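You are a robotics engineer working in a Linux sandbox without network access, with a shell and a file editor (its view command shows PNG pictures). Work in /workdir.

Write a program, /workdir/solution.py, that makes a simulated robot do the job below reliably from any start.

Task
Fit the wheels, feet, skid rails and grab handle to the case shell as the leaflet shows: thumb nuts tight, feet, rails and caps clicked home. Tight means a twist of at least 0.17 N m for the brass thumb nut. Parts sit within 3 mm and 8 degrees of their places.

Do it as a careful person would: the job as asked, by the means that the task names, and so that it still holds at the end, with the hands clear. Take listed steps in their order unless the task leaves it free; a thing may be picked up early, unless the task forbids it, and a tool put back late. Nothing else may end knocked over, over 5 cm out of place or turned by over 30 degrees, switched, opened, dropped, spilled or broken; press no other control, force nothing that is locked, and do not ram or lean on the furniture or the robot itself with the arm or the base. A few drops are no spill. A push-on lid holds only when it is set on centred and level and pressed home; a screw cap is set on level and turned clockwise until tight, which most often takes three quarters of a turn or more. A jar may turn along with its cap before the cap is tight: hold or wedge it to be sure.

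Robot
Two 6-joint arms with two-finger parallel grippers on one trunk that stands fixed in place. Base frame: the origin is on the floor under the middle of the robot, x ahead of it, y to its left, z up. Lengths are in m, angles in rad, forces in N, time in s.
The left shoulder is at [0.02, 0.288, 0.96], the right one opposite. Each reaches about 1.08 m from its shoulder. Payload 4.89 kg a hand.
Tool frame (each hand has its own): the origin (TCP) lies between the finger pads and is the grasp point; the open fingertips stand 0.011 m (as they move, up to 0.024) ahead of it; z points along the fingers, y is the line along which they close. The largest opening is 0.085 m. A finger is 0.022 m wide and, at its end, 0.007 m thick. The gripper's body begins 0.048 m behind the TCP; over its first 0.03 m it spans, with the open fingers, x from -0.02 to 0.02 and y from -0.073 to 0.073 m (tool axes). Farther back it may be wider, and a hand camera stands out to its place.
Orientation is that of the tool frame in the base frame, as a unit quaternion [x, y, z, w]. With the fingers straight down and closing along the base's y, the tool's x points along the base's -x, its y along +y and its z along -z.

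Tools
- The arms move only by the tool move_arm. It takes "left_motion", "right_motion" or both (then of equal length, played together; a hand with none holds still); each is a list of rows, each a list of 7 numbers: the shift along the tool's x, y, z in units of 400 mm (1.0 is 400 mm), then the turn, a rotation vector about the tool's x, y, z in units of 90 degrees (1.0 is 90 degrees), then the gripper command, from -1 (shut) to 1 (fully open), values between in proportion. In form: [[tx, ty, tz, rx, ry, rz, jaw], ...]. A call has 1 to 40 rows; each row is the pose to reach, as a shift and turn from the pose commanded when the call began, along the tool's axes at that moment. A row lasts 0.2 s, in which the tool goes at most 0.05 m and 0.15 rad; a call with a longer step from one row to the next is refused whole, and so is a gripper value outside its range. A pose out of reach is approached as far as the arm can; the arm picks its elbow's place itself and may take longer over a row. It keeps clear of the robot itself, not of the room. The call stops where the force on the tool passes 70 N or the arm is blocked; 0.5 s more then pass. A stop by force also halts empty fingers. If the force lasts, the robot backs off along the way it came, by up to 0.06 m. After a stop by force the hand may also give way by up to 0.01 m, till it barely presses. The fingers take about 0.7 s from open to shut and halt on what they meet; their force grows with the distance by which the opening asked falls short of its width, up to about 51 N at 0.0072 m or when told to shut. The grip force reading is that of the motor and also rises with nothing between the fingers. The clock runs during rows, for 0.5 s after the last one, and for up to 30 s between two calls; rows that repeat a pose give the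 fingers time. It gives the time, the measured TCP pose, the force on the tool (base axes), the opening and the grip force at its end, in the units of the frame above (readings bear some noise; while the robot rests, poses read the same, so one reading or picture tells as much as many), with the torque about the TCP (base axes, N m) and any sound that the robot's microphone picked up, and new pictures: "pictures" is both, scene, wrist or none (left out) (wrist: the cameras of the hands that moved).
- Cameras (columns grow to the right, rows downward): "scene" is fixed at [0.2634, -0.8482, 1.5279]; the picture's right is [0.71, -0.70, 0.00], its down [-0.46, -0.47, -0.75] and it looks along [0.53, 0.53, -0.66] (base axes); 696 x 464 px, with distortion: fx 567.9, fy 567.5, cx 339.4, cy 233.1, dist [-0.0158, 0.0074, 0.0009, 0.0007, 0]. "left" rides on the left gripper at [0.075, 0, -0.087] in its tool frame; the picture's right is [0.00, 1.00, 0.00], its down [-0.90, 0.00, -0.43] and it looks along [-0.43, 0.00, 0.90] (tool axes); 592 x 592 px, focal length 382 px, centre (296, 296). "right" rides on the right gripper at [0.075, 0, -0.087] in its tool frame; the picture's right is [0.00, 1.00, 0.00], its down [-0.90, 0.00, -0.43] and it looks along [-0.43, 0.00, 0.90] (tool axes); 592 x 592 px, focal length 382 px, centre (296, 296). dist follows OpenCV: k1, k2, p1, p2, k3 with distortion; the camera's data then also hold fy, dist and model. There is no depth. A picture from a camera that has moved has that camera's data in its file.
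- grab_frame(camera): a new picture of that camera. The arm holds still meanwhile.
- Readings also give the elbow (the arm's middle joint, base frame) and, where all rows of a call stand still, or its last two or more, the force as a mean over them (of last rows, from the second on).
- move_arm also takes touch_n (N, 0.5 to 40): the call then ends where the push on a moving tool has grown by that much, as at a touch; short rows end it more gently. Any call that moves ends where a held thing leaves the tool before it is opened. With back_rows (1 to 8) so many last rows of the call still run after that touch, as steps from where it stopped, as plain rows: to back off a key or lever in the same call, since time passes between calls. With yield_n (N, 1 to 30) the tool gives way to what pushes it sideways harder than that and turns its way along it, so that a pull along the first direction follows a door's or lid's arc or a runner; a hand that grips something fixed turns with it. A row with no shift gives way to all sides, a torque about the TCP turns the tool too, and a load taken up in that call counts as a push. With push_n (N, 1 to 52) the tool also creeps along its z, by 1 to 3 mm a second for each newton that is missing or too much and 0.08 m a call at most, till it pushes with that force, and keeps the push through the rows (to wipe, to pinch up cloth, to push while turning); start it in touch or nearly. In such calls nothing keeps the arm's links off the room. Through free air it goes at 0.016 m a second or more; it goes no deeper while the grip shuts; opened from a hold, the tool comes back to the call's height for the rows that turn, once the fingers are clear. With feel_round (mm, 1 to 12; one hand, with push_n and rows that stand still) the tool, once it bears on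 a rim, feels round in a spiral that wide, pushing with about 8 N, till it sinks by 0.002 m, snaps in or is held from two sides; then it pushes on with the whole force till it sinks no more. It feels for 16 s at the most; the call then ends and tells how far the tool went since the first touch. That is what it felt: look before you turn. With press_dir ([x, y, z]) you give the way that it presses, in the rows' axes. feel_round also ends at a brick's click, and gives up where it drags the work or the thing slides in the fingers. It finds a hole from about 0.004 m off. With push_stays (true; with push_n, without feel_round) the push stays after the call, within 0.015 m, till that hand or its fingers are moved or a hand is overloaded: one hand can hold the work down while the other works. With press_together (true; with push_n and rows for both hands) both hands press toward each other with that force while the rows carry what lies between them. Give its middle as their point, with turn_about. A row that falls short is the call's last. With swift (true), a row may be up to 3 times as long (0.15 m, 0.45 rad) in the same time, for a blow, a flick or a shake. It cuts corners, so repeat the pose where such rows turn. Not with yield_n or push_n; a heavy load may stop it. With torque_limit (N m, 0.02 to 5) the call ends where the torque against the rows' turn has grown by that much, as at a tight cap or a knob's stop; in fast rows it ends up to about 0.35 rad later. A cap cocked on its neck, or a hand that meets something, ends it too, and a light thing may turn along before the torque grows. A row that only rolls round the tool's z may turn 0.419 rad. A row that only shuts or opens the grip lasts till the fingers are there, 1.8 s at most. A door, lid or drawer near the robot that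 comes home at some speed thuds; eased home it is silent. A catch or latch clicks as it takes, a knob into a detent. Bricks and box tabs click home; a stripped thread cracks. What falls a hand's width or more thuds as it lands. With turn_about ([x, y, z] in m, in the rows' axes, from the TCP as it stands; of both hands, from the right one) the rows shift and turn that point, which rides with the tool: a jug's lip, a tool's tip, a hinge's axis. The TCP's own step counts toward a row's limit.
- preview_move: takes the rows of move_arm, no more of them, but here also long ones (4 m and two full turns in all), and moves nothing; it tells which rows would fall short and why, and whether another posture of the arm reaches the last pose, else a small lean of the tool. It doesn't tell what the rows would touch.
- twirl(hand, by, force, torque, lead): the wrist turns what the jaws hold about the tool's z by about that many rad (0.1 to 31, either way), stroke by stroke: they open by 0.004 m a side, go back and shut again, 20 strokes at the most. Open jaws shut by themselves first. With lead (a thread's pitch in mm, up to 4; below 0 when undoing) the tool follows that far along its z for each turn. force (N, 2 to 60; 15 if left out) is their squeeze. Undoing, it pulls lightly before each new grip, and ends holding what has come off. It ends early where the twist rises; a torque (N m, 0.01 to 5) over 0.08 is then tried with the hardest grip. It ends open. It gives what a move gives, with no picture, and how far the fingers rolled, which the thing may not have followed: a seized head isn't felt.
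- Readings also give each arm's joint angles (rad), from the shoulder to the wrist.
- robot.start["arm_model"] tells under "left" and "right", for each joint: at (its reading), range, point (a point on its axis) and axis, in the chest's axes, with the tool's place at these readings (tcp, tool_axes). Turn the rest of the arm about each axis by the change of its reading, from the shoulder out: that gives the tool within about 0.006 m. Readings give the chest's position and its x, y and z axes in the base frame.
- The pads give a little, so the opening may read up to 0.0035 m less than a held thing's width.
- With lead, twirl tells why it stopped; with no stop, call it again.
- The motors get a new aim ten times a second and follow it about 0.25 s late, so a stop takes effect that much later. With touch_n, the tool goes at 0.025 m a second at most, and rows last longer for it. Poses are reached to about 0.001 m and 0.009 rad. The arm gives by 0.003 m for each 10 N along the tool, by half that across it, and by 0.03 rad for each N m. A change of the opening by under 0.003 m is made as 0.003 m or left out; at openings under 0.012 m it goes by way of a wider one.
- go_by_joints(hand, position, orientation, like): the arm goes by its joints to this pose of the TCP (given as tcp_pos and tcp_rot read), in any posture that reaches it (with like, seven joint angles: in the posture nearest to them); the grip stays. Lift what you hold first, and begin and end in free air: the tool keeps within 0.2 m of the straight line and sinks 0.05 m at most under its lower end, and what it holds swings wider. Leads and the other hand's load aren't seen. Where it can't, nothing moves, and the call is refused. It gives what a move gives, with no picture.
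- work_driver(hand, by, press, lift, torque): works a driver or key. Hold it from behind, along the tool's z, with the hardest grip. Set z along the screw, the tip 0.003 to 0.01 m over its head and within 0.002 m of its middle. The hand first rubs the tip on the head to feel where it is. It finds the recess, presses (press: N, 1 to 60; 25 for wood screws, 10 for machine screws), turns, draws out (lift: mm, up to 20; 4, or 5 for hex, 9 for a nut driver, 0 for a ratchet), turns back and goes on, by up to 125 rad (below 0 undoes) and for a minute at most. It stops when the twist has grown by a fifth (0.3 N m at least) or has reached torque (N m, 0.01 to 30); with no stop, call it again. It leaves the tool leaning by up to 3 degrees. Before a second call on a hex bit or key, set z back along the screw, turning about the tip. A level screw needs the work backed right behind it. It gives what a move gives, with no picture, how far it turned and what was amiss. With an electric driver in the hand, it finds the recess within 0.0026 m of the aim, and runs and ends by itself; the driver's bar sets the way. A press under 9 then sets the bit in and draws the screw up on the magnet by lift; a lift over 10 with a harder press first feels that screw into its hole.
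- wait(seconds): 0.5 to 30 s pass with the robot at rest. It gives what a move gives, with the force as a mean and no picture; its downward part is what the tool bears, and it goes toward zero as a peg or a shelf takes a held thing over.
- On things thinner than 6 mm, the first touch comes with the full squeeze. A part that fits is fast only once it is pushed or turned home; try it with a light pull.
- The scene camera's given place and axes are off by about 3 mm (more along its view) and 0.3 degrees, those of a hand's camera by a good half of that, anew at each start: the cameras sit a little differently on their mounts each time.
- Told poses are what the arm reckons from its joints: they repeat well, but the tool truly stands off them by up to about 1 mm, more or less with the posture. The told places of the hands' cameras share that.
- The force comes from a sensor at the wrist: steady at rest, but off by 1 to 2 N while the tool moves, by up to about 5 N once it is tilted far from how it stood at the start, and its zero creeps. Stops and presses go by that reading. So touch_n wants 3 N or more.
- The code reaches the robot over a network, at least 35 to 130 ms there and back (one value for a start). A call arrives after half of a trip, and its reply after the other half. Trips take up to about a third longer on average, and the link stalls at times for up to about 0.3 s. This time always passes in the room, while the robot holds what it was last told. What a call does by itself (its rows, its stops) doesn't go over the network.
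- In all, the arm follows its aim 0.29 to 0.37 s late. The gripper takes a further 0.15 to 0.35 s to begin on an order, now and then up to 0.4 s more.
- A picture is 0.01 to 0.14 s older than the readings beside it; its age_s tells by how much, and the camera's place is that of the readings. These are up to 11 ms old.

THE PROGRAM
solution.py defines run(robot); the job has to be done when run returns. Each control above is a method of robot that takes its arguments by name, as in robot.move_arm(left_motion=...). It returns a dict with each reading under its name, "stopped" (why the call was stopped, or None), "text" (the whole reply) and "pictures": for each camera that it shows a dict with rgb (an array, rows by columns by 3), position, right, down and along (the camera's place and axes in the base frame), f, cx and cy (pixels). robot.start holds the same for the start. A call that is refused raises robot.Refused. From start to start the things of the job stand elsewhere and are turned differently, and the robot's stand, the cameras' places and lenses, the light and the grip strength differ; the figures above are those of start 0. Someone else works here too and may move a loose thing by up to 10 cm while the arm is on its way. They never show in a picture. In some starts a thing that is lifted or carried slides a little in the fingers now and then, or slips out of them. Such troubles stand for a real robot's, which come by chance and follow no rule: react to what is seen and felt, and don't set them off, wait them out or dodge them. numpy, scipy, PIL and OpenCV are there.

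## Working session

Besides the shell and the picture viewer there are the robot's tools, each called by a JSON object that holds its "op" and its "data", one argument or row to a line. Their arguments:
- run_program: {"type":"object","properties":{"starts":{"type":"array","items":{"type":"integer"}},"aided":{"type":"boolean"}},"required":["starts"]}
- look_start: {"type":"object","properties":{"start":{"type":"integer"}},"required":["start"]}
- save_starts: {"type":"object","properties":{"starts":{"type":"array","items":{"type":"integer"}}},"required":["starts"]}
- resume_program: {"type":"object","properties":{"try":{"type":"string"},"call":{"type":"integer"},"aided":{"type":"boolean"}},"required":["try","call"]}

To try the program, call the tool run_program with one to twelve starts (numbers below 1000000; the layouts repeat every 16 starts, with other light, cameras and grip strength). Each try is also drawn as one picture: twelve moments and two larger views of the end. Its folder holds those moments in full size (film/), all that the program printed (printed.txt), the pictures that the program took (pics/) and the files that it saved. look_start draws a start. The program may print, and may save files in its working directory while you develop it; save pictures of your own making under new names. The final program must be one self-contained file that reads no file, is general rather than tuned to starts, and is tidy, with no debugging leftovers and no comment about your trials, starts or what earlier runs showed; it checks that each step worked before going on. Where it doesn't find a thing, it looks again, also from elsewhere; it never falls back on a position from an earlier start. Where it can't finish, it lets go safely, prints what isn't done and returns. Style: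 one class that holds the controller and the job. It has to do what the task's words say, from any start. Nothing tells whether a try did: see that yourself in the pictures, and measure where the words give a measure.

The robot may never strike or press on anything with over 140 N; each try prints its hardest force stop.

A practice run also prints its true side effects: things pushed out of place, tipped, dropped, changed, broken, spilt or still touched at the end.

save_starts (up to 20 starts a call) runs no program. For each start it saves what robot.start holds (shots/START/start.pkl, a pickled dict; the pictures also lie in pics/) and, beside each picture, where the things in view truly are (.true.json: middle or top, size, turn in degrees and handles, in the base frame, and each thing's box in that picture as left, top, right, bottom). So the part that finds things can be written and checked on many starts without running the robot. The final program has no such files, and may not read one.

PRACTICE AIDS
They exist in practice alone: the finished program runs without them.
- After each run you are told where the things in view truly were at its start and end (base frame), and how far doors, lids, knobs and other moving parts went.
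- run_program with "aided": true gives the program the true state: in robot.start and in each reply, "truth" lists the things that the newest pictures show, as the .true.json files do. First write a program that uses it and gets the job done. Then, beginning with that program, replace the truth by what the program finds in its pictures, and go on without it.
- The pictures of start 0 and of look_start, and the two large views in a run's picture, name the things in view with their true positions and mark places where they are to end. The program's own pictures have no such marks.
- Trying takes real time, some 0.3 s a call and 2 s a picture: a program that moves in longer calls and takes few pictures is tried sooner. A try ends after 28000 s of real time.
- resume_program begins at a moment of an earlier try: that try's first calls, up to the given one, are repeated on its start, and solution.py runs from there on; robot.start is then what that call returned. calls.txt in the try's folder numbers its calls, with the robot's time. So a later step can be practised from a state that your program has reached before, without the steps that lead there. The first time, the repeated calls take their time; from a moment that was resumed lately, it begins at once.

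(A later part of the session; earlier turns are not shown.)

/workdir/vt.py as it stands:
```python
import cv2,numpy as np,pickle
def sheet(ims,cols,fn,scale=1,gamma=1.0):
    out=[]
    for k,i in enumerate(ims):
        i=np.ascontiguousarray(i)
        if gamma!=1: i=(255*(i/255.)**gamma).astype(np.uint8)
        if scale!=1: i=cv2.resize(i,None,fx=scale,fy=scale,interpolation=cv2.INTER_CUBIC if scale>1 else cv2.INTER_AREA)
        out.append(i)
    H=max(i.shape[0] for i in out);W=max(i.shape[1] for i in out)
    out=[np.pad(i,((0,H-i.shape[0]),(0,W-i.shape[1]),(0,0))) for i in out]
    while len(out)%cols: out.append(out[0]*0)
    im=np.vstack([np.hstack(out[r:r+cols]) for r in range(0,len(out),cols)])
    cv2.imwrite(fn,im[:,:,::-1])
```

```bash
cd /workdir && cat src/c_kit.py src/d_see.py
```

```text
# ---------------------------------------------------------------- the kit (given in mm)

TABLE = 0.74
SHELL_TOP = 40
UNSEEN, BLUE, DARK, GREY, WHITE, TEAL, RED, ORANGE, BRASS, WOOD = range(10)
STUDS = [(x, y) for x in (-135.5, 135.5) for y in (-24, 80)]
FOOT_PEGS = [(x, -77) for x in (-135.5, 135.5)]
HANDLE_PEGS = [(x, -68) for x in (-54.1, 54.1)]
RAIL_PEGS = [(x, y) for x in (-72.2, 72.2) for y in (-12, 68)]
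HALF_TURN = [spin(0), spin(math.pi)]
ROUND = [spin(k * 15 * DEGREE) for k in range(24)]


def holes(radius, places, top, bottom=0):
    return [(ring(radius, z, x, y, 24), normal) for x, y in places for z, normal in ((top, EZ), (bottom, -EZ))]


def pegs(radius, top, places):
    return [lathe([(radius, 38), (radius, top - 1), (radius - 1, top)], x, y, 16) for x, y in places]


def seats(places, height, axes=None):
    return [frame(np.array([x, y, height]) * MM, axes) for x, y in places]


def rest(body, up, level=0):
    """The pose of a body that lies with one of its directions upward, so many mm above the table."""
    axes = turn(swing(unit(np.array(up, float)), EZ))
    middle = axes @ body.middle
    return frame((-middle[0], -middle[1], TABLE + level * MM - (body.vertices @ axes[2]).min()), axes)


def grip(point, across, width, bites):
    """The ways to pinch a thing at a point: tool poses in its frame, from all round the line along which the fingers
    close, with the fingertips so many mm past the point."""
    across, holds, costs = unit(np.array(across, float)), [], []
    first = -EZ if abs(across[2]) < 0.5 else EX
    for angle in np.arange(0, 360, 5) * DEGREE:
        ahead = turn(across * angle) @ first
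        for bite in bites:
            for side in (across, -across):
                holds.append(frame(np.array(point) * MM + (bite * MM - fingertip(width * MM)) * ahead,
                                   np.c_[np.cross(side, ahead), side, ahead]))
                costs.append(0.4 * bites.index(bite) / len(bites))
    return Record(point=np.array(point) * MM, width=width * MM, holds=np.array(holds), costs=np.array(costs))


def kind(name, body, colours, count, ups, level=0, trim=(), **facts):
    """One sort of thing. Its first way to rest is the one that it comes in."""
    rests = [rest(body, ups[0], level)] + [rest(body, up) for up in ups[level == 0:]]
    return Record(name=name, body=body, colours=colours, trim=trim, count=count, rests=rests, **facts)


SHELL = kind(
    'shell', edged_body(
        [rounded(170, 102, 23, 0, 39.2, 5.7)], [(rectangle(-35.2, 35.2, 25, 55.3, 40), EZ)],
        pegs(2.9, 90.6, STUDS) + pegs(6, 51.6, FOOT_PEGS) + pegs(3.8, 54.3, HANDLE_PEGS) + pegs(3, 46.4, RAIL_PEGS),
        step=3),
    (TEAL,), 1, [EZ], trim=(WHITE,), spins=[spin(0)],
    grips=[grip((x, -52, 47), EY, 62, (3, 0)) for x in (-135.5, 135.5)]
    + [grip((side * 103.8, 74, 44), (63.3, side * 12, 0), 70, (2, 0)) for side in (-1, 1)])
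KEEPER_RACK = kind(
    'keeper rack', edged_body([box(-90, 90, -70, 70, 0, 5)] + mirrored([box(-82, 82, 38, 46, 5, 17)], EY)),
    (WOOD,), 1, [EZ], trim=(GREY, DARK), spins=HALF_TURN)
WHEEL_RACK = kind(
    'wheel rack', edged_body([box(-90, 90, -44, 44, 0, 6)], faint=mirrored([box(30, 60, -26, 26, 5, 16)], EX)),
    (WOOD,), 1, [EZ], trim=(ORANGE, GREY, DARK), spins=HALF_TURN)
HOUSING = kind(
    'housing', edged_body(
        mirrored([box(-20, 20, 36, 66, 0, 38.6)], EY) + mirrored([box(13, 20, -4.5, 4.5, 0, 29.6)], EX)
        + mirrored(mirrored([box(13, 20, 4.5, 36, 0, 38.6)], EX), EY), holes(3.8, [(0, -52), (0, 52)], 38.6)),
    (DARK,), 2, [EZ, -EZ, EX], spins=HALF_TURN, seats=seats([(-135.5, 28), (135.5, 28)], SHELL_TOP),
    entry=50.6, slack=3, grips=[grip((0, 0, 22), EX, 40, (10, 4))])
WHEEL = kind(
    'wheel', edged_body(
        [lathe([(29.5, -11), (32, -8.5), (32, 8.5), (29.5, 11)], sides=60), lathe([(3.9, -19), (3.9, 19)], sides=20)],
        holes(21, [(0, 0)], 11, -11)),
    (ORANGE,), 2, [EX, (0.3, 0, 0.95)], 8, (GREY, DARK, WHITE),
    spins=ROUND + [pose @ spin(math.pi, EX) for pose in ROUND],
    seats=seats([(-135.5, 28), (135.5, 28)], 73.5, turn(-EY * math.pi / 2)),
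    entry=37, slack=2.5, grips=[grip((0, 0, 0), EZ, 22, (-11, -14))])
KEEPER = kind(
    'keeper', edged_body(
        mirrored([box(-20, 20, 34.5, 66, 0, 5)], EY) + mirrored([box(13, 20, -34.5, 34.5, 0, 5)], EX),
        holes(3.7, [(0, -52), (0, 52)], 5)),
    (GREY,), 2, [EZ], 17, spins=HALF_TURN, seats=seats([(-135.5, 28), (135.5, 28)], 78.6),
    entry=27, slack=6, grips=[grip((0, 0, 2.5), EX, 40, (5, 3, 1.5, 0))])
NUT = kind(
    'thumb nut', edged_body([lathe([(12.4, 4.7), (12.4, 12)])], holes(3.1, [(0, 0)], 12),
                            [lathe([(7, 0), (7, 4.7)], sides=24)], step=1),
    (BRASS,), 4, [EZ, -EZ], spins=ROUND, seats=seats(STUDS, 83.6),
    entry=7, slack=6.5, grips=[grip((0, 0, 8.4), EY, 24.8, (4, 2, 0))])
FOOT = kind(
    'foot', edged_body([lathe([(15, 0), (15, 14), (12, 58.3), (12, 62), (11.3, 64.3), (9.2, 66)])],
                       [(ring(6.5, 0), -EZ)], step=1),
    (DARK,), 2, [(1, 0, -0.057), EZ, -EZ], trim=(GREY,), spins=ROUND, seats=seats(FOOT_PEGS, SHELL_TOP),
    entry=11.6, slack=9, grips=[grip((0, 0, 36), EY, 27.5, (10, 6, 3))])
RAIL = kind(
    'rail', edged_body([np.vstack([box(-8, 8, -60, 60, 0, 9), rounded(8, 60, 3, 9, 15.7, 3)])],
                       [(ring(3.5, 0, 0, y), -EZ) for y in (-40, 40)]),
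    (GREY, DARK), 2, [EZ, -EZ, EX], spins=HALF_TURN, seats=seats([(-72.2, 28), (72.2, 28)], SHELL_TOP),
    entry=6.4, slack=5, grips=[grip((0, 0, 9), EX, 16, (5, 3, 1))])
HANDLE = kind(
    'handle', edged_body(
        mirrored([box(33, 67, -12, 12, 0, 5), box(33, 40, -10, 10, 5, 26)], EX)
        + [np.vstack([box(-40, 40, -10, 10, 26, 31.5), rectangle(-38, 38, -8, 8, 33.5)])],
        holes(4.5, [(-54.1, 0), (54.1, 0)], 5)),
    (DARK,), 1, [EZ, -EZ, EY], spins=HALF_TURN, seats=seats([(0, -68)], SHELL_TOP),
    entry=14.3, slack=3, grips=[grip((0, 0, 29), EY, 20, (8, 4))])
CAP = kind(
    'cap', edged_body([lathe([(9, 0), (9, 12.4), (6.6, 15)])], [(ring(4, 0), -EZ)], step=1),
    (RED,), 2, [EZ, -EZ, EX], spins=ROUND, seats=seats(HANDLE_PEGS, 45),
    entry=9.3, slack=7.5, grips=[grip((0, 0, 8), EY, 18, (4, 2, 0))])
RACKS = (KEEPER_RACK, WHEEL_RACK)
STEPS = (HOUSING, WHEEL, KEEPER, NUT, FOOT, RAIL, HANDLE, CAP)


# ---------------------------------------------------------------- pictures

TABLE_COLOUR = np.array([158, 176, 190])
GAMMA = (255 * np.linspace(0, 1, 256) ** 1.5).astype(np.float32)


def camera_pose(picture):
    axes = np.array([picture['right'], picture['down'], picture['along']]).T
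    return frame(picture['position'], Rotation.from_matrix(axes).as_matrix())


def project(view, points):
    local = apply(inverse(view.pose), points)
    return view.centre + view.f * local[..., :2] / np.maximum(local[..., 2:], 0.01)


def pixels_at(image, where, blend=cv2.INTER_LINEAR):
    where = np.asarray(where, np.float32)
    return cv2.remap(image, where[..., 0], where[..., 1], blend, borderMode=cv2.BORDER_CONSTANT)


def colour_labels(rgb, gain):
    """The name of each pixel's colour, once the gain has taken out the camera's cast."""
    red, green, blue = np.log(cv2.GaussianBlur(rgb.astype(np.float32), (0, 0), 0.9) * gain + 10).transpose(2, 0, 1)
    red, blue = red - green, blue - green
    rules = [(DARK, (green < 3.6) & (red < 0.5)), (TEAL, red < np.where(green > 4.6, -0.26, -0.45)),
             (RED, (red > 0.4) & (blue > -0.5 * red)),
             (ORANGE, red > 0.42), (BRASS, (blue < -0.85) | (blue < -0.4) & (green > 5.3 + 0.8 * (blue + 0.4))),
             (WOOD, (blue < -0.2) & (red > 0.04) & (green > 3.9)), (BLUE, (blue - red > 0.115) & (green > 4.25)),
             (DARK, green < 4.5), (GREY, green < 5.25)]
    return np.select([rule for _, rule in rules], [name for name, _ in rules], WHITE).astype(np.uint8)


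def silhouette(view, body, pose):
    mask = np.zeros(view.rgb.shape[:2], np.uint8)
    for corners in body.corners:
        outline = cv2.convexHull(np.round(16 * project(view, apply(pose, corners))).astype(np.int32))
        cv2.fillConvexPoly(mask, outline, 1, shift=4)
    return mask


def grown(mask, reach):
    """The mask, or the heights, widened by so many cells; narrowed below zero."""
    disc = cv2.getStructuringElement(cv2.MORPH_ELLIPSE, (2 * abs(reach) + 1,) * 2)
    return (cv2.dilate if reach > 0 else cv2.erode)(mask, disc)


def visible_edges(view, body, pose, others):
    """The indices of the body's edge samples that the view shows."""
    eye = view.pose[:3, 3]
    sight = unit(apply(inverse(pose), eye) - body.points)
    a, b = (sight * body.face_a).sum(1), (sight * body.face_b).sum(1)
    index = np.flatnonzero((a * b < 0) | body.sharp & (np.minimum(a, b) > 0.12))
    points = apply(pose, body.points[index])
    where = project(view, points)
    keep = ((points - eye) @ view.pose[:3, 2] > 0.03) & (where > 8).all(1) & (where < len(view.rgb) - 9).all(1)
    for other, other_pose, margin in [(view.gripper, view.tool, MM), (body, pose, -0.15 * MM), *others]:
        keep[keep] = ~hidden(points[keep], eye, other, other_pose, margin)
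    return index[keep]


def edge_offsets(view, body, pose, index, spread):
    """For edge samples: their places, how they move across their edge in the picture for a shift in space, and the
    offset and strength of the best edge that the picture shows near them."""
    points = apply(pose, body.points[index])
    where = project(view, points)
    slopes = np.stack([project(view, points + axis * 0.01 * MM) - where for axis in np.eye(3)], -1) / (0.01 * MM)
    along = unit(np.einsum('nij,nj->ni', slopes, body.tangents[index] @ pose[:3, :3].T) + 1e-9)
    normals = along[:, ::-1] * (-1, 1)
    reach = math.ceil(1.5 * spread) + 2
    offsets = np.arange(-reach, reach + 0.1, 0.5)
    across = where[:, None] + normals[:, None] * offsets[:, None]
    colour = sum(pixels_at(view.image, across + k * along[:, None]) for k in (-1, 0, 1)) / 3
    strength = np.linalg.norm(colour[:, 4:] - colour[:, :-4], axis=2)
    low, peak, high, offsets = strength[:, :-2], strength[:, 1:-1], strength[:, 2:], offsets[3:-3]
    merit = np.where((peak >= low) & (peak > high), np.sqrt(peak), 0) * np.exp(-0.5 * (offsets / spread) ** 2)
    best = np.arange(len(index)), merit.argmax(1)
    fine = 0.25 * (low[best] - high[best]) / np.minimum(low[best] - 2 * peak[best] + high[best], -1e-6)
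    return (points, np.einsum('nij,ni->nj', slopes, normals), offsets[best[1]] + np.clip(fine, -0.25, 0.25),
            np.where(merit[best] > 0, peak[best], 0))


def edge_equations(view, body, pose, others, spread):
    """Weighted equations for the shift and the turn about the base's origin that bring a body onto its edges in the
    picture, and how many samples lie on an edge out of how many."""
    index = visible_edges(view, body, pose, others)
    if len(index) < 8:
        return np.zeros((0, 6)), np.zeros(0), np.zeros(2)
    points, slopes, offsets, strength = edge_offsets(view, body, pose, index, spread)
    clear = np.minimum(strength / 18, 1) * body.weights[index]
    weight = clear * np.minimum(strength / 18, 1) / (1 + (offsets / (0.4 * spread)) ** 2) ** 2
    scale = np.sqrt(weight * min(1, 40 / max(weight.sum(), 1))) / (0.25 * spread)
    tally = np.array([(clear * np.exp(-0.5 * (offsets / 0.8) ** 2)).sum(), body.weights[index].sum()])
    return np.c_[slopes, np.cross(points, slopes)] * scale[:, None], offsets * scale, tally


def twist_map(axes, centre):
    """Turns a shift along some axes and a turn about a point into the same motion about the base's origin."""
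    return np.block([[axes, np.cross(centre, axes.T).T], [np.zeros((3, 3)), axes]])


def twisted(pose, twist, axes, centre):
    return shifted(turned(pose, axes @ twist[3:], centre), axes @ twist[:3])


def fit_pose(views, body, start, doubt, others=(), axes=np.eye(3), centre=None, spread=6):
    """Fits a body's edges to the views, from a pose whose doubt is given in mm and degrees along and about the axes.
    Gives the pose and the share of its edges that the pictures show."""
    centre = apply(start, body.middle) if centre is None else centre
    stiffness = np.diag(1 / (np.array(doubt) * np.repeat([MM, DEGREE], 3) + 1e-7) ** 2)
    twist, pose, tally = np.zeros(6), start, np.zeros(2)
    for reach in np.maximum(spread * 0.68 ** np.arange(math.ceil(2.6 * math.log(spread)) + 1), 1.5):
        rows, offsets, tallies = zip(*(edge_equations(view, body, pose, others, reach) for view in views))
        rows, tally = np.vstack(rows) @ twist_map(axes, centre + axes @ twist[:3]), sum(tallies)
        twist += np.linalg.solve(rows.T @ rows + stiffness, rows.T @ np.concatenate(offsets) - stiffness @ twist)
        pose = twisted(start, twist, axes, centre)
    return pose, tally[0] / max(tally[1], 15)


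def colour_match(views, sort, pose, others=()):
    """How much more the thing's colours fill its outline than they show just outside it."""
    counts = np.zeros((2, 2))
    distance = np.linalg.norm(views[0].pose[:3, 3] - pose[:3, 3])
    for view in views:
        shape = silhouette(view, sort.body, pose)
        free = view.labels != UNSEEN
        for other, other_pose, _ in others:
            gap = apply(other_pose, other.middle) - apply(pose, sort.body.middle)
            if gap @ (view.pose[:3, 3] - pose[:3, 3]) > 0 and np.linalg.norm(gap) < distance:
                free &= silhouette(view, other, other_pose) == 0
        own = np.isin(view.labels, sort.colours)
        free &= ~np.isin(view.labels, sort.trim)
        for row, zone in zip(counts, (grown(shape, -1), grown(shape, 7) - grown(shape, 3))):
            zone = (zone > 0) & free
            row += own[zone].sum(), zone.sum()
    inside, around = counts[:, 0] / np.maximum(counts[:, 1], 60)
    return inside - 0.7 * around


# ---------------------------------------------------------------- maps of the table

CELL = 2 * MM
MAP_CORNER = np.array([0.36, -0.96])
MAP_SHAPE = (490, 900)


def cells(points):
    index = np.rint((points[..., :2] - MAP_CORNER) / CELL).astype(np.int32)
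    return np.clip(index[..., 0], 0, MAP_SHAPE[0] - 1), np.clip(index[..., 1], 0, MAP_SHAPE[1] - 1)


def from_above(view, image, height, blend=cv2.INTER_NEAREST):
    """The image laid out on the map, as if all that it shows lay at one height."""
    ground = np.array([[0, CELL, MAP_CORNER[0]], [CELL, 0, MAP_CORNER[1]], [0, 0, height], [0, 0, 1]])
    lens = np.array([[view.f, 0, view.centre[0]], [0, view.f, view.centre[1]], [0, 0, 1]])
    return cv2.warpPerspective(image, lens @ inverse(view.pose)[:3] @ ground, MAP_SHAPE[::-1],
                               flags=blend | cv2.WARP_INVERSE_MAP)


def colour_share(views, colours, against, height):
    """For each cell at a height, the share of the views that see these colours there rather than the others."""
    votes = np.zeros(256, np.uint8)
    votes[list(against)] = 1
    votes[list(colours)] = 17
    seen = sum(cv2.LUT(from_above(view, view.labels, height), votes) for view in views[-15:])
    return (seen >> 4) / ((seen & 15) + np.float32(0.2))


def largest_patch(mask):
    """The convex hull of the mask's largest patch."""
    outlines = cv2.findContours(mask.astype(np.uint8), cv2.RETR_EXTERNAL, cv2.CHAIN_APPROX_SIMPLE)[0]
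    hull = np.zeros(MAP_SHAPE, np.uint8)
    if outlines:
        cv2.fillConvexPoly(hull, cv2.convexHull(max(outlines, key=cv2.contourArea)), 1)
    return hull


def likely_poses(views, sort, resting, area, against):
    """Where the colours on the map look like a thing that rests in this way, best first."""
    vertices = apply(resting, sort.body.vertices)
    low, high = vertices.min(0), vertices.max(0)
    step = max(CELL, math.sqrt(np.prod((high - low)[:2])) / 30)
    plane = lattice(low[:2] - 3 * step, high[:2] + 3 * step, step)
    heights = low[2] + (SHELL_TOP * MM if sort is SHELL else high[2] - low[2]) * np.array([0.1, 0.5, 0.9])
    gaps = [outside(sort.body, apply(inverse(resting), np.c_[plane, np.full(len(plane), z)])) for z in heights]
    nearest = np.min(gaps, axis=0)
    shares = [colour_share(views, sort.colours, against, z) for z in heights]
    inside = [thinned(plane[gap < -0.5 * MM], 60) for gap in gaps]
    border = thinned(plane[(nearest > 2 * MM) & (nearest < 3 * step)], 80)
    stride = round(step / CELL)
    near = grown((np.min(shares, axis=0) > 0.4).astype(np.uint8), 6) & area
    spots = np.argwhere(near[::stride, ::stride]) * stride
    places, starts = spots * CELL + MAP_CORNER, spots @ (MAP_SHAPE[1], 1)
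    yaws = np.zeros(1) if len(sort.spins) > 2 and abs(resting[2, 2]) > 0.99 else np.arange(0, 180, 6) * DEGREE
    scores = np.zeros((len(yaws), len(places)))
    for score, yaw in zip(scores, yaws):
        for share, points in zip(shares, inside):
            for pattern, weight in ((points, 1 / sum(map(len, inside))), (border, -1 / (len(shares) * len(border)))):
                offsets = np.rint(pattern @ turn(-EZ * yaw)[:2, :2] / CELL).astype(int) @ (MAP_SHAPE[1], 1)
                score += weight * share.take(offsets[:, None] + starts, mode='clip').sum(0)
    best, found = scores.max(0, initial=0), []
    while len(found) < sort.count + 2 and best.max(initial=0) > 0.3:
        k = best.argmax()
        found.append(shifted(spin(yaws[scores[:, k].argmax()]) @ resting, np.r_[places[k], 0]))
        best[np.linalg.norm(places - places[k], axis=1) < max(0.7 * sort.body.radius, 15 * MM)] = 0
    return found


def thinned(points, count):
    return points[np.random.default_rng(0).permutation(len(points))[:count]]


def stamp(heights, body, pose):
    """Raises the map of heights to the body's top."""
    back = inverse(pose)
    for planes, corners in zip(body.planes, body.corners):
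        rows, columns = cells(apply(pose, corners))
        window = np.s_[rows.min():rows.max() + 1, columns.min():columns.max() + 1]
        faces = planes @ back
        level = np.moveaxis(np.mgrid[window], 0, -1) * CELL + MAP_CORNER
        rising = np.where(np.abs(faces[:, 2]) < 1e-6, 1e-6, faces[:, 2])
        limits = (0.4 * MM - level @ faces[:, :2].T - faces[:, 3]) / rising
        top, bottom = limits[..., rising > 0].min(-1), limits[..., rising < 0].max(-1)
        heights[window] = np.maximum(heights[window], np.where(top > bottom, top - 0.4 * MM, 0))
```

```bash
cd /workdir && cat src/e_plan.py src/f_job.py
```

```text
# ---------------------------------------------------------------- planning grasps

TAKE_GAP, RELEASE_GAP = 6 * MM, 3 * MM
MARGINS = ((1, np.inf), (2, 0.3), (4, 0.1))
WRIST_BALL = np.vstack([ring(60 * math.cos(a), -60 * math.sin(a), sides=8) for a in (0, 0.6, 1.2)]) * MM
LENS_AXES = np.array([(0, -0.903, -0.43), (1, 0, 0), (0, -0.43, 0.903)])


def upright_tool(position, yaw=0.0, lean=0.0):
    """Fingers down; a lean swings them away from the camera."""
    return frame(position, turn(EZ * yaw) @ DOWN @ turn(-EY * lean))


def hand_points(opening, shut_to=None):
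    """Points of the fingers and of the rest of the hand; the fingertips as far ahead as at the narrower opening."""
    fingers, others = gripper_points(round(min(opening, FULL_OPENING) / MM))
    return fingers + EZ * (fingertip(shut_to or opening) - fingertip(opening)), others


def room(heights):
    """The map of heights, widened by each margin."""
    return [grown(heights, reach) for reach, _ in MARGINS]


def effort(hand, poses, headroom=40 * MM):
    """How awkward each tool pose is for the arm: infinite where it is out of reach or its fingers don't close level."""
    cost = np.full(poses.shape[:-2], np.inf)
    level = (np.abs(poses[..., 2, 1]) < 0.07) & (poses[..., 2, 2] < -0.5)
    poses = poses[level]
    joints = arm_posture(hand, poses)[0]
    strain = (2 * np.arccos(np.minimum(-poses[:, 2, 2], 1)) ** 2 + 0.5 * np.maximum(-poses[:, 2, 0], 0)
              + np.maximum(0.6 - joints[:, 2], 0) + 0.01 * joints[:, 5] ** 2)
    cost[level] = np.where(reachable(hand, poses) & reachable(hand, shifted(poses, EZ * headroom)), strain, np.inf)
    return cost


def placed_points(hand, poses, points):
    """Points that ride with the tool, and points on the wrist, for each tool pose."""
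    wrist = arm_posture(hand, poses)[1][:, :, None] + WRIST_BALL
    return np.concatenate([points @ poses[:, :3, :3].transpose(0, 2, 1) + poses[:, None, :3, 3],
                           np.nan_to_num(wrist.reshape(len(poses), -1, 3))], axis=1)


def crowding(hand, poses, points, maps):
    """How near the hand comes to things at each tool pose: infinite where it would touch them."""
    fingers, others = points
    where = placed_points(hand, poses, np.vstack([fingers, others]))
    where[:, :len(fingers), 2] -= 1 * MM
    where[:, len(fingers):, 2] -= 4 * MM
    index, cost = cells(where), np.zeros(len(poses))
    for heights, (_, price) in zip(maps, MARGINS):
        cost += np.where((heights[index] > where[..., 2]).any(1), price, 0)
    return cost


def best_hold(hand, pinch, ends, bound=np.inf):
    """The cheapest way to hold a thing that suits every end of a move. An end gives the poses that the thing may have
    there, the hand's points and the maps. Gives the cost and, for each end, the thing's pose and the tool's."""
    tools = [poses[None] @ pinch.holds[:, None] for poses, _, _ in ends]
    efforts = [effort(hand, poses) for poses in tools]
    least = pinch.costs + sum(costs.min(1) for costs in efforts)
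    best = None
    for hold in np.argsort(least):
        if least[hold] >= bound:
            break
        total, picks = pinch.costs[hold], []
        for (poses, points, maps), options, costs in zip(ends, tools, efforts):
            usable = np.flatnonzero(total + costs[hold] < bound)
            if not len(usable):
                total = np.inf
                break
            costs = costs[hold, usable] + crowding(hand, options[hold, usable], points, maps)
            total += costs.min()
            picks.append((poses[usable[costs.argmin()]], options[hold, usable[costs.argmin()]]))
        if total < bound:
            bound, best = total, picks
    return (bound, best) if best else (np.inf, None)


# ---------------------------------------------------------------- the controller and the job

ON_TABLE = np.array([1, 1, 0, 0, 0, 0.5])
PARKED = {'left': upright_tool((0.45, 0.55, 1.05)), 'right': upright_tool((0.45, -0.55, 1.05))}
LOOKOUTS = {'right': [(0.69, -0.08, -45, 0), (0.76, -0.08, 40, 10), (0.69, -0.33, 45, 0), (0.8, -0.33, -35, 12),
                      (0.69, -0.6, -45, 0), (0.78, -0.6, 35, 10)],
            'left': [(0.69, 0.16, -45, 0), (0.78, 0.1, 40, 12), (0.69, 0.42, 45, 0), (0.79, 0.38, -35, 12)]}


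class CaseFitter:
    class Setback(Exception):
        """A step didn't go as planned."""

    def __init__(self, robot):
        self.robot = robot
        self.tool, self.opening, self.jaw = {}, {}, dict.fromkeys(HANDS, 1.0)
        self.mount_error = dict.fromkeys(HANDS, np.eye(4))
        self.gain = {}
        self.shell = self.held = self.table = self.leaflet = None
        self.loose, self.racks, self.fitted = [], [], []
        self.note(robot.start)

    # ------------------------------------------------------------ moving

    def note(self, reply):
        self.reply = reply
        for hand in HANDS:
            self.tool[hand] = frame(reply[hand + '_tcp_pos'], Rotation.from_quat(reply[hand + '_tcp_rot']).as_matrix())
            self.opening[hand] = reply[hand + '_opening']
        return reply

    def follow(self, hand, poses, pictures='none', **options):
        """Moves the tool through poses. Gives the reason if it is stopped on the way."""
        poses = list(poses)
        while poses:
            back, previous, rows = inverse(self.tool[hand]), self.tool[hand], []
            while poses and len(rows) < 40 and np.linalg.norm(turn_vector((back @ previous)[:3, :3])) < 1.5:
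                previous, *further = line(previous, poses[0])
                if not further:
                    poses.pop(0)
                step = back @ previous
                rows.append([*step[:3, 3] / 0.4, *turn_vector(step[:3, :3]) / (math.pi / 2), self.jaw[hand]])
            self.note(self.robot.move_arm(**{hand + '_motion': np.array(rows).tolist()},
                                          pictures='none' if poses else pictures, **options))
            if self.reply['stopped']:
                return self.reply['stopped']
        return None

    def move(self, hand, poses, **options):
        """Moves through free air."""
        reason = self.follow(hand, poses, **options)
        if reason:
            raise self.Setback(f'the {hand} hand was stopped: {reason}')

    def set_opening(self, hand, opening):
        """Sets the opening that the next rows ask for."""
        self.jaw[hand] = min(2 * opening / FULL_OPENING - 1, 1.0)

    def open_to(self, hand, opening):
        self.set_opening(hand, opening)
        self.follow(hand, [self.tool[hand]])

    def rise(self, hand, height):
        self.move(hand, [within_reach(hand, pose)
                         for pose in line(self.tool[hand], shifted(self.tool[hand], EZ * height), 12 * MM)])

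    def route(self, hand, goal):
        """A way up, across and down to a tool pose, as low as the things on the table allow."""
        heights = grown(self.heights(), 8) + 14 * MM
        points = np.vstack([*hand_points(self.opening[hand]), *hand_points((self.jaw[hand] + 1) / 2 * FULL_OPENING)])[::3]
        if self.held:
            points = np.vstack([points, apply(self.held.hold, self.held.sort.body.points[::5])])
        for height in max(self.tool[hand][2, 3], goal[2, 3]) + np.arange(15) * 0.02:
            up, down = ([within_reach(hand, pose) for pose in line(end, shifted(end, EZ * (height - end[2, 3])), 0.03)]
                        for end in (self.tool[hand], goal))
            first, last = arm_posture(hand, np.array([up[-1], down[-1]]))[0]
            count = 3 * math.ceil(max(np.linalg.norm(up[-1][:3, 3] - down[-1][:3, 3]) / 0.04,
                                      np.abs(last - first).max() / 0.11, 0.5))
            across = [tool_pose(hand, joints) for joints in np.linspace(first, last, count + 1)]
            where = placed_points(hand, np.array(across), points)
            if (where[..., 2] > heights[cells(where)]).all():
                return up + [up[-1]] + across[3::3] + down[::-1] + [goal]
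        raise self.Setback(f'no free way for the {hand} hand')

    def way_to(self, hand, goal):
        """Sends the other hand aside and gives this hand's route."""
        other = HANDS[hand == 'left']
        if np.linalg.norm(self.tool[other][:3, 3] - PARKED[other][:3, 3]) > 0.02:
            self.move(other, self.route(other, PARKED[other]))
        return self.route(hand, goal)

    def look(self, hand, poses=()):
        """Moves through the poses, comes to rest and gives the hand camera's view."""
        poses = list(poses) or [self.tool[hand]]
        self.move(hand, poses + poses[-1:] * 2, pictures='wrist')
        picture = self.reply['pictures'][hand]
        view = Record(hand=hand, pose=camera_pose(picture) @ self.mount_error[hand], f=picture['f'],
                      centre=np.array([picture['cx'], picture['cy']]) - 0.5, rgb=picture['rgb'],
                      image=GAMMA[picture['rgb']], tool=self.tool[hand],
                      gripper=gripper_body(max(round(self.opening[hand] / MM), 0)))
        if self.gain:
            self.label(view)
        return view

    def look_at(self, hand, point, near, distance=0.21):
        """Looks at a point from as steeply above as the arm can, in a posture like that of a tool pose."""
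        options, slants = [], []
        for yaw, lean, row in lattice((-180, -20, -0.4), (160, 40, 0), 20) * (DEGREE, DEGREE, 1):
            axes = upright_tool((0, 0, 0), yaw, lean)[:3, :3]
            sight = axes @ LENS_AXES @ unit(np.array([0, row, 1]))
            options.append(frame(point - distance * sight - axes @ CAMERA, axes))
            slants.append(math.acos(min(-sight[2], 1)))
        options = np.array(options)
        change = np.abs(arm_posture(hand, options)[0] - arm_posture(hand, near)[0]).sum(1)
        costs = np.where(reachable(hand, options), 2 * np.array(slants) + 0.3 * change, np.inf)
        costs += crowding(hand, options, hand_points(FULL_OPENING), room(self.heights() + 10 * MM))
        if not np.isfinite(costs.min()):
            raise self.Setback('no place to look from')
        return self.look(hand, self.way_to(hand, options[costs.argmin()]))

    # ------------------------------------------------------------ what is where

    def things(self):
        """Every known thing that isn't held, the fitted ones at their seats."""
        for part in self.fitted:
            part.pose = self.shell.pose @ part.seat
        return [thing for thing in [self.shell, *self.racks, *self.loose, *self.fitted]
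                if thing and thing is not self.held]

    def heights(self, without=None):
        """The map of how high things stand."""
        if self.table is None:
            return np.full(MAP_SHAPE, TABLE + 0.15, np.float32)
        heights = TABLE + self.leaflet
        for thing in self.things():
            if thing is not without:
                stamp(heights, thing.sort.body, thing.pose)
        return heights

    def screens(self, thing):
        """The bodies that may hide a thing."""
        screens = [(other.sort.body, other.pose, 0.4 * MM) for other in self.things() if other is not thing]
        if self.held and self.held is not thing:
            screens.append((self.held.sort.body, self.tool[self.held.hand] @ self.held.hold, MM))
        return screens

    def label(self, view):
        view.labels = colour_labels(view.rgb, self.gain[view.hand])
        view.labels[grown(silhouette(view, view.gripper, view.tool), 4) > 0] = UNSEEN

    def balance(self, views):
        """Takes each camera's colour cast from the table."""
        for hand in HANDS:
            colours = np.vstack([from_above(view, view.rgb[:340], TABLE)[150:330:3, 150:720:3].reshape(-1, 3)
                                 for view in views if view.hand == hand]).astype(float)
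            plain = colours[(colours.min(1) > 60) & (colours.min(1) > 0.6 * colours.max(1))]
            self.gain[hand] = (TABLE_COLOUR / np.median(plain, axis=0)).astype(np.float32)
        for view in views:
            self.label(view)

    def map_room(self, views):
        """Finds the table's top, and the heights of the leaflet that stands on it."""
        every = range(BLUE, WOOD + 1)
        self.table = largest_patch(grown((colour_share(views, (BLUE, TEAL), every, TABLE) > 0.6).astype(np.uint8), -2))
        paper = largest_patch((colour_share(views, (WHITE, GREY), every, TABLE) > 0.6) & (grown(self.table, -6) > 0))
        behind = np.maximum.accumulate(paper, axis=0)
        self.leaflet = grown(np.minimum(np.cumsum(behind, axis=0) * 2.5 * CELL, 0.3).astype(np.float32), 2)

    def measure(self, views, thing, doubt, **options):
        """Fits a thing in the views that show most of it. Gives its pose and how well it matches."""
        body, screens = thing.sort.body, self.screens(thing)
        shown = [len(visible_edges(view, body, thing.pose, screens)) for view in views]
        views = [views[k] for k in np.argsort(shown)[::-1][:3] if shown[k] >= max(8, 0.3 * max(shown))]
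        if not views:
            return thing.pose, 0
        pose, edges = fit_pose(views, body, thing.pose, doubt, screens, **options)
        self.last_fit = (views, body, pose, screens, edges, colour_match(views, thing.sort, pose, screens))  # DEV
        return pose, (edges + colour_match(views, thing.sort, pose, screens)) / 2

    def find(self, views, sorts, area, ways=1):
        """The things of some sorts that the views show within an area."""
        candidates = []
        for sort in sorts:
            for resting in sort.rests[:ways]:
                for guess in likely_poses(views, sort, resting, area, (BLUE, WOOD)):
                    middle = apply(guess, sort.body.middle)
                    same_both_ways = len(sort.spins) > 1 and abs(resting[2, 2]) > 0.999 or sort is WHEEL
                    for angle in (0,) if same_both_ways else (0, math.pi):
                        thing = Record(sort=sort, pose=turned(guess, EZ * angle, middle))
                        thing.pose, thing.match = self.measure(views, thing, 10 * ON_TABLE,
                                                               spread=3 + 70 * sort.body.radius)
                        thing.merit = thing.match + 0.03 * (resting is sort.rests[0])
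                        candidates.append(thing)
        found, taken = [], np.zeros(MAP_SHAPE, np.float32)
        for thing in sorted(candidates, key=lambda candidate: -candidate.merit):
            own = np.zeros(MAP_SHAPE, np.float32)
            stamp(own, thing.sort.body, thing.pose)
            known = sum(other.sort is thing.sort for other in found + self.fitted)
            if thing.match > 0.5 and known < thing.sort.count and (taken[own > 0] > 0).mean() < 0.25:
                found.append(thing)
                taken += own
        self.candidates = candidates  # DEV
        return found

    def take_stock(self, views):
        """Finds the shell, the racks and the loose parts anew."""
        area = grown(self.table, 2) & (self.leaflet == 0)
        self.loose, self.racks = [], []
        fitted, self.fitted, self.shell = self.fitted, [], None
        shells = self.find(views, [SHELL], area)
        if shells:
            self.shell, self.fitted = shells[0], fitted
            self.loose = self.find(views, STEPS, area)
            self.racks = self.find(views, RACKS, area)

    def calibrate(self, views):
        """Finds how each camera sits on its mount, so that all views agree on where the things are."""
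        things = [self.shell, *self.loose]
        told = [view.pose for view in views]
        doubt = np.r_[np.tile(np.repeat([2 * MM, 0.2 * DEGREE], 3), 2),
                      np.tile(np.repeat([0.25 * MM, 0.04 * DEGREE], 3), len(views)), np.ones(3 * len(things))]
        errors, first_thing = np.zeros(len(doubt)), 12 + 6 * len(views)
        for spread in (5, 4, 3, 2, 1.5, 1.5):
            normal, pull = np.diag(doubt ** -2.0), -errors / doubt ** 2
            for v, view in enumerate(views):
                camera = twist_map(view.pose[:3, :3], view.pose[:3, 3])
                for t, thing in enumerate(things):
                    rows, offsets, _ = edge_equations(view, thing.sort.body, thing.pose, self.screens(thing), spread)
                    own = twist_map(np.eye(3), thing.pose[:3, 3])[:, [0, 1, 5]]
                    rows = rows @ np.c_[-camera, -camera, own] * (1 if thing is self.shell else 0.5)
                    where = np.r_[6 * HANDS.index(view.hand) + np.arange(6), 12 + 6 * v + np.arange(6),
                                  first_thing + 3 * t + np.arange(3)]
                    normal[np.ix_(where, where)] += rows.T @ rows
                    pull[where] += rows.T @ offsets * (1 if thing is self.shell else 0.5)
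            normal[first_thing + 2::3, first_thing + 2::3] += np.eye(len(things)) * 400
            step = np.linalg.solve(normal, pull)
            errors[:first_thing] += step[:first_thing]
            for thing, (x, y, yaw) in zip(things, step[first_thing:].reshape(-1, 3)):
                thing.pose = shifted(turned(thing.pose, EZ * yaw, thing.pose[:3, 3]), (x, y, 0))
            mounts = [frame(error[:3], turn(error[3:])) for error in errors[:first_thing].reshape(-1, 6)]
            self.mount_error = dict(zip(HANDS, mounts))
            for view, pose, own_error in zip(views, told, mounts[2:]):
                view.pose = pose @ self.mount_error[view.hand] @ own_error
        self.dev('mount', errors[:12] * 1000, 'per view', errors[12:first_thing].reshape(-1, 6).std(0) * 1000)  # DEV

    def survey(self):
        """Looks over the whole table."""
        views = []
        for hand, lookouts in LOOKOUTS.items():
            self.set_opening(hand, FULL_OPENING)
            for x, y, yaw, lean in lookouts:
                views.append(self.look(hand, self.way_to(hand, upright_tool((x, y, 1.05), yaw * DEGREE, lean * DEGREE))))
        if self.table is None:
            self.balance(views)
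            self.map_room(views)
            self.take_stock(views)
            self.calibrate(views)
        self.take_stock(views)
        self.dev_things()  # DEV
```

```bash
cd /workdir && cat src/g_job.py build.py devwrap.py dev.py
```

```text
    # ------------------------------------------------------------ taking and setting down

    def plan(self, part, start, target, drop=0.0):
        """The cheapest hand and hold for moving a part between two poses, or None."""
        sort, others = part.sort, self.heights(without=part)
        around = others.copy()
        stamp(around, sort.body, start)
        at_start, at_target, best = room(around), room(others), Record(cost=np.inf)
        for pinch in sort.grips:
            fingers, rest_of_hand = hand_points(pinch.width + 2 * RELEASE_GAP)
            releasing = np.vstack([fingers, hand_points(pinch.width)[0]]), rest_of_hand
            ends = [(start @ np.array(sort.spins), hand_points(pinch.width + 2 * TAKE_GAP, pinch.width), at_start),
                    (shifted(target, EZ * drop) @ np.array(sort.spins), releasing, at_target)]
            for hand in HANDS:
                cost, picks = best_hold(hand, pinch, ends, best.cost)
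                if picks:
                    best = Record(cost=cost, hand=hand, pinch=pinch, start=picks[0][0], take=picks[0][1],
                                  target=shifted(picks[1][0], -EZ * drop))
        return best if np.isfinite(best.cost) else None

    def take(self, part, plan):
        """Looks at a part from close by, grips it and measures how it sits in the fingers."""
        hand, width, body = plan.hand, plan.pinch.width, part.sort.body
        part.pose = plan.start
        self.set_opening(hand, width + 2 * TAKE_GAP)
        view = self.look_at(hand, apply(part.pose, body.middle), plan.take, 0.17 + 0.8 * body.radius)
        pose, match = self.measure([view], part, 3 * ON_TABLE, spread=10)
        self.dev_fit('seen', part, pose, match)  # DEV
        if match < 0.55:
            raise self.Setback(f'the {part.sort.name} is not where it was')
        grasp = pose @ inverse(part.pose) @ plan.take
        part.pose = pose
        self.move(hand, self.way_to(hand, shifted(grasp, EZ * 30 * MM)))
        if self.follow(hand, line(self.tool[hand], grasp, 4 * MM), touch_n=6):
            raise self.Setback(f'the fingers met something beside the {part.sort.name}')
        self.set_opening(hand, 0)
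        view = self.look(hand)
        pose, match = self.measure([view], part, (0.7, 2, 0.4, 0.5, 0.5, 2), axes=level_axes(grasp), spread=8)
        self.dev_fit('gripped', part, pose, match)  # DEV
        if abs(self.opening[hand] - width) > 5 * MM or match < 0.45:
            raise self.Setback(f'the fingers missed the {part.sort.name}')
        part.pose, part.hand, part.hold = pose, hand, inverse(view.tool) @ pose
        self.held = part

    def check_hold(self, view):
        """Measures anew how the held part sits in the fingers."""
        part = self.held
        part.pose = view.tool @ part.hold
        pose, match = self.measure([view], part, (0.4, 0.4, 0.3, 0.4, 0.6, 0.4), axes=view.tool[:3, :3], spread=4)
        self.dev_fit('in hand', part, pose, match)  # DEV
        part.hold = inverse(view.tool) @ pose

    def check_shell(self, view, doubt=3):
        """Measures the shell anew."""
        pose, match = self.measure([view], self.shell, doubt * ON_TABLE, spread=8)
        self.dev_fit('shell', self.shell, pose, match)  # DEV
        if match > 0.5:
            self.shell.pose = pose

    def line_up(self, seat):
        """Brings the held part just over its seat on the shell."""
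        part, hand = self.held, self.held.hand

        def over(height):
            return shifted(self.shell.pose @ seat, EZ * height * MM) @ inverse(part.hold)

        way = self.way_to(hand, within_reach(hand, over(part.sort.entry + 25)))
        for _ in range(2):
            view = self.look(hand, way)
            self.check_hold(view)
            self.check_shell(view)
            way = line(self.tool[hand], over(part.sort.entry + 5), 8 * MM)
        self.dev('off', self.misfit(seat) * 1000)  # DEV

    def misfit(self, seat):
        """Where the held part is, seen from its seat."""
        return (self.tool[self.held.hand] @ self.held.hold)[:3, 3] - (self.shell.pose @ seat)[:3, 3]

    def let_go(self, hand, width):
        self.open_to(hand, width + 2 * RELEASE_GAP)
        self.held = None


def level_axes(tool):
    """Level axes with y along the line on which the fingers close."""
    across = unit(tool[:3, 1] * (1, 1, 0))
    return np.c_[np.cross(across, EZ), across, EZ]
"""build.py final | build.py [exp.py] [state file]"""
import sys,glob,base64,re
src=''.join(open(f).read() for f in sorted(glob.glob('src/*.py')))
a=sys.argv[1:]
if a==['final']:
    out=''.join(l for l in src.splitlines(True) if not l.rstrip().endswith('# DEV'))
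else:
    exp=[x for x in a if x.endswith('.py')]; st=[x for x in a if x.endswith('.z')]
    out=src+open('devwrap.py').read()
    out+='STATE=%r\nFIRST=%d\n'%((base64.b64encode(open(st[0],'rb').read()).decode(),int(re.search(r'_(\d+)\.z',st[0])[1])) if st else ('',0))
    out+=open(exp[0]).read() if exp else 'def run(robot):\n    job = make(robot); t = _time.process_time(); job.work(); print("cpu", _time.process_time() - t)\n'
open('solution.py','w').write(out); compile(out,'s','exec'); print(len(out.splitlines()),'lines')


# ======================================================================== DEV
import pickle, io, base64, zlib, time as _time, traceback
np.set_printoptions(precision=2, suppress=True, linewidth=170)
_SORTS = {s.name: s for s in (SHELL, *RACKS, *STEPS)}
_REFS = {'S' + n: s for n, s in _SORTS.items()}
_REFS.update({f'G{n}{k}': g for n, s in _SORTS.items() for k, g in enumerate(getattr(s, 'grips', []))})
_IDS = {id(v): k for k, v in _REFS.items()}
class _P(pickle.Pickler):
    def persistent_id(self, o): return _IDS.get(id(o))
class _U(pickle.Unpickler):
    def persistent_load(self, n): return _REFS[n]
class Spy:
    def __init__(s, robot):
        s._r = robot; s.start = robot.start; s.Refused = robot.Refused; s.n = 0; s.t = 0; s.truth = None
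        s.f = open('calls.pkl', 'wb'); s._save('start', {}, robot.start)
    def _save(s, name, kw, r):
        r = dict(r); r['pictures'] = {h: {k: v for k, v in p.items() if k != 'rgb'} for h, p in (r.get('pictures') or {}).items()}
        pickle.dump((s.n, name, kw, r), s.f); s.f.flush()
    def __getattr__(s, name):
        f = getattr(s._r, name)
        def call(**kw):
            r = f(**kw); s.n += 1; s._save(name, kw, r); s.t = r.get('time', s.t)
            extra = [l for l in r['text'].split('\n') if not l.startswith(('left_', 'right_', 'time', 'chest', 'truth')) and l.strip()]
            extra = [l[:260] for l in extra if 'picture' not in l[:40] and 'joints allow' not in l and 'changed by as much' not in l]
            if extra: print(f'  [{s.n}] {name}:', ' | '.join(extra))
            return r
        return call
def _dev(self, *a): print(f'[{self.robot.n} {self.robot.t:.0f}s]', *[round(float(x), 3) if isinstance(x, (float, np.floating)) else x for x in a], flush=True)
def _dev_things(self):
    for th in self.things():
        print(f"    {th.sort.name:12s} {getattr(th, 'match', 0):.2f} up {th.pose[2,2]:5.2f}", (apply(th.pose, th.sort.body.middle) * 1000).round(1), round(math.degrees(math.atan2(th.pose[1, 0], th.pose[0, 0])), 1))
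def _dev_fit(self, tag, thing, pose, match):
    d = (apply(pose, thing.sort.body.middle) - apply(thing.pose, thing.sort.body.middle)) * 1000
    if not hasattr(self, 'last_fit') or self.last_fit[2] is not pose: self.dev(tag, thing.sort.name, 'not in view'); return
    views, body, _, screens, e, c = self.last_fit
    self.dev(tag, thing.sort.name, f'e{e:.2f} c{c:.2f}', d, np.degrees(turn_vector(pose[:3, :3] @ thing.pose[:3, :3].T)), f'open {self.opening[views[0].hand]*1000:.1f}' if tag in ('gripped', 'in hand') else '')
    with open('fits.pkl', 'ab') as f:
        pickle.dump((self.robot.n, tag, thing.sort.name, views[0].hand, project(views[0], apply(pose, body.points[visible_edges(views[0], body, pose, screens)])).astype(np.float32), pose, thing.pose, views[0].pose), f)
def _dev_save(self, tag=''):
    b = io.BytesIO(); _P(b).dump({k: v for k, v in self.__dict__.items() if k not in ('robot', 'reply', 'last_fit', 'candidates', 'views', 'view')})
    open(f'state_{self.robot.n}.z', 'wb').write(zlib.compress(b.getvalue())); self.dev('=====', tag)
CaseFitter.dev, CaseFitter.dev_things, CaseFitter.dev_fit, CaseFitter.dev_save = _dev, _dev_things, _dev_fit, _dev_save
def make(robot):
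    job = CaseFitter(Spy(robot))
    if STATE:
        job.__dict__.update(_U(io.BytesIO(zlib.decompress(base64.b64decode(STATE)))).load()); job.note(robot.start); job.robot.n = FIRST
    return job
import os; os.environ['OPENBLAS_NUM_THREADS']='1'
import glob,pickle,time,json,sys
sys.path.insert(0,'/workdir')
from vt import sheet
_src=''.join(open(f).read() for f in sorted(glob.glob('/workdir/src/*.py')))
open('/tmp/all.py','w').write(_src)
exec(compile(_src,'/tmp/all.py','exec'))
np.set_printoptions(precision=3,suppress=True,linewidth=160)
PAL=np.array([(255,0,255),(120,160,255),(0,0,0),(128,128,128),(255,255,255),(0,150,150),(255,0,0),(255,128,0),(255,255,0),(160,110,60)],np.uint8)
def overlay(view,items,scale=2,crop=True,gamma=0.7,others=(),pad=25):
    W=[project(view,apply(p,b.points[visible_edges(view,b,p,others)])) for b,p in items]
    W=np.vstack(W+[np.zeros((0,2))])
    lo,hi=np.array([0,0]),np.array([592,592])
    if crop and len(W): lo=np.maximum(W.min(0)-pad,0).astype(int);hi=np.minimum(W.max(0)+pad,592).astype(int)
    im=(255*(view.rgb[lo[1]:hi[1],lo[0]:hi[0]]/255.)**gamma).astype(np.uint8)
    im=cv2.resize(im,None,fx=scale,fy=scale,interpolation=cv2.INTER_CUBIC)
    for w in W:
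        p=((w-lo+.5)*scale-.5).round().astype(int)
        if 0<=p[0]<im.shape[1] and 0<=p[1]<im.shape[0]: im[p[1]:p[1]+(scale>1.5)+1,p[0]:p[0]+(scale>1.5)+1]=(0,255,0)
    return im
def rawview(c,opening=0.085,gain=None):
    cam=camera_pose(c); a=math.asin(0.43)
    mount=frame(CAMERA,np.array([[0,1,0],[-math.cos(a),0,-math.sin(a)],[-math.sin(a),0,math.cos(a)]]).T)
    v=Record(pose=cam,f=c['f'],centre=np.array([c['cx']-.5,c['cy']-.5]),rgb=c['rgb'],image=GAMMA[c['rgb']],tool=cam@inverse(mount),gripper=gripper_body(round(opening/MM)))
    v.labels=colour_labels(v.rgb,np.ones(3) if gain is None else gain); v.labels[grown(silhouette(v,v.gripper,v.tool),4)>0]=0
    return v
exec(open('/workdir/devwrap.py').read())
@lru_cache(None)
def calls(run):
    out={}
    with open(f'/workdir/runs/{run}/calls.pkl','rb') as f:
        while True:
            try: n,name,kw,r=pickle.load(f)
            except EOFError: break
            out[n]=(name,kw,r)
    return out
@lru_cache(None)
def _picmap(run):
    c=calls(run); m={}
    for h in HANDS:
        ns=[n for n in sorted(c) if c[n][0]!='start' and h in c[n][2]['pictures']]
        fs=sorted(glob.glob(f'/workdir/runs/{run}/pics/*_{h}.png'),key=lambda f:int(os.path.basename(f).split('_')[0]))
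        m.update({(n,h):f for n,f in zip(ns[::-1],fs[::-1])})
    return m
def picfile(run,n,h): return _picmap(run)[n,h]
def pic(run,n,h): return np.ascontiguousarray(cv2.imread(picfile(run,n,h))[:,:,::-1])
class Replay:
    class Refused(Exception): pass
    class End(BaseException): pass
    def __init__(s,run,first=0):
        s.run=run; s.c=calls(run); s.n=first; s.start=s.c[first][2] if first in s.c else s.c[0][2]; s.t=0
    def __getattr__(s,name):
        def call(**kw):
            s.n+=1
            if s.n not in s.c: raise s.End()
            nm,_,r=s.c[s.n]; assert nm==name,(s.n,nm,name); r=dict(r); s.t=r.get('time',0)
            r['pictures']={h:dict(p,rgb=pic(s.run,s.n,h)) for h,p in r['pictures'].items()}
            return r
        return call
def load(run,n=0):
    J=CaseFitter(Replay(run,n))
    if n: J.__dict__.update(_U(io.BytesIO(zlib.decompress(open(f'/workdir/runs/{run}/state_{n}.z','rb').read()))).load()); J.note(J.robot.start)
    return J
def viewof(J,run,n):
    r=calls(run)[n][2]; h=list(r['pictures'])[0]; keep=J.robot
    J.robot=Replay(run,n-1); J.move=lambda *a,**k: J.note(J.robot.move_arm()); v=J.look(h); del J.move; J.robot=keep
    return v
def fits(run):
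    out=[]
    with open(f'/workdir/runs/{run}/fits.pkl','rb') as f:
        while True:
            try: out.append(pickle.load(f))
            except EOFError: return out
def hmap(J):
    im=np.clip((J.heights()-TABLE)*1800+40*J.table,0,255).astype(np.uint8); return np.dstack([im]*3)[::-1,::-1]
os.chdir('/tmp')
_sheet=sheet
def sheet(ims,cols,fn='v/a.png',*a,**k): _sheet(ims,cols,'/workdir/'+fn,*a,**k)
```

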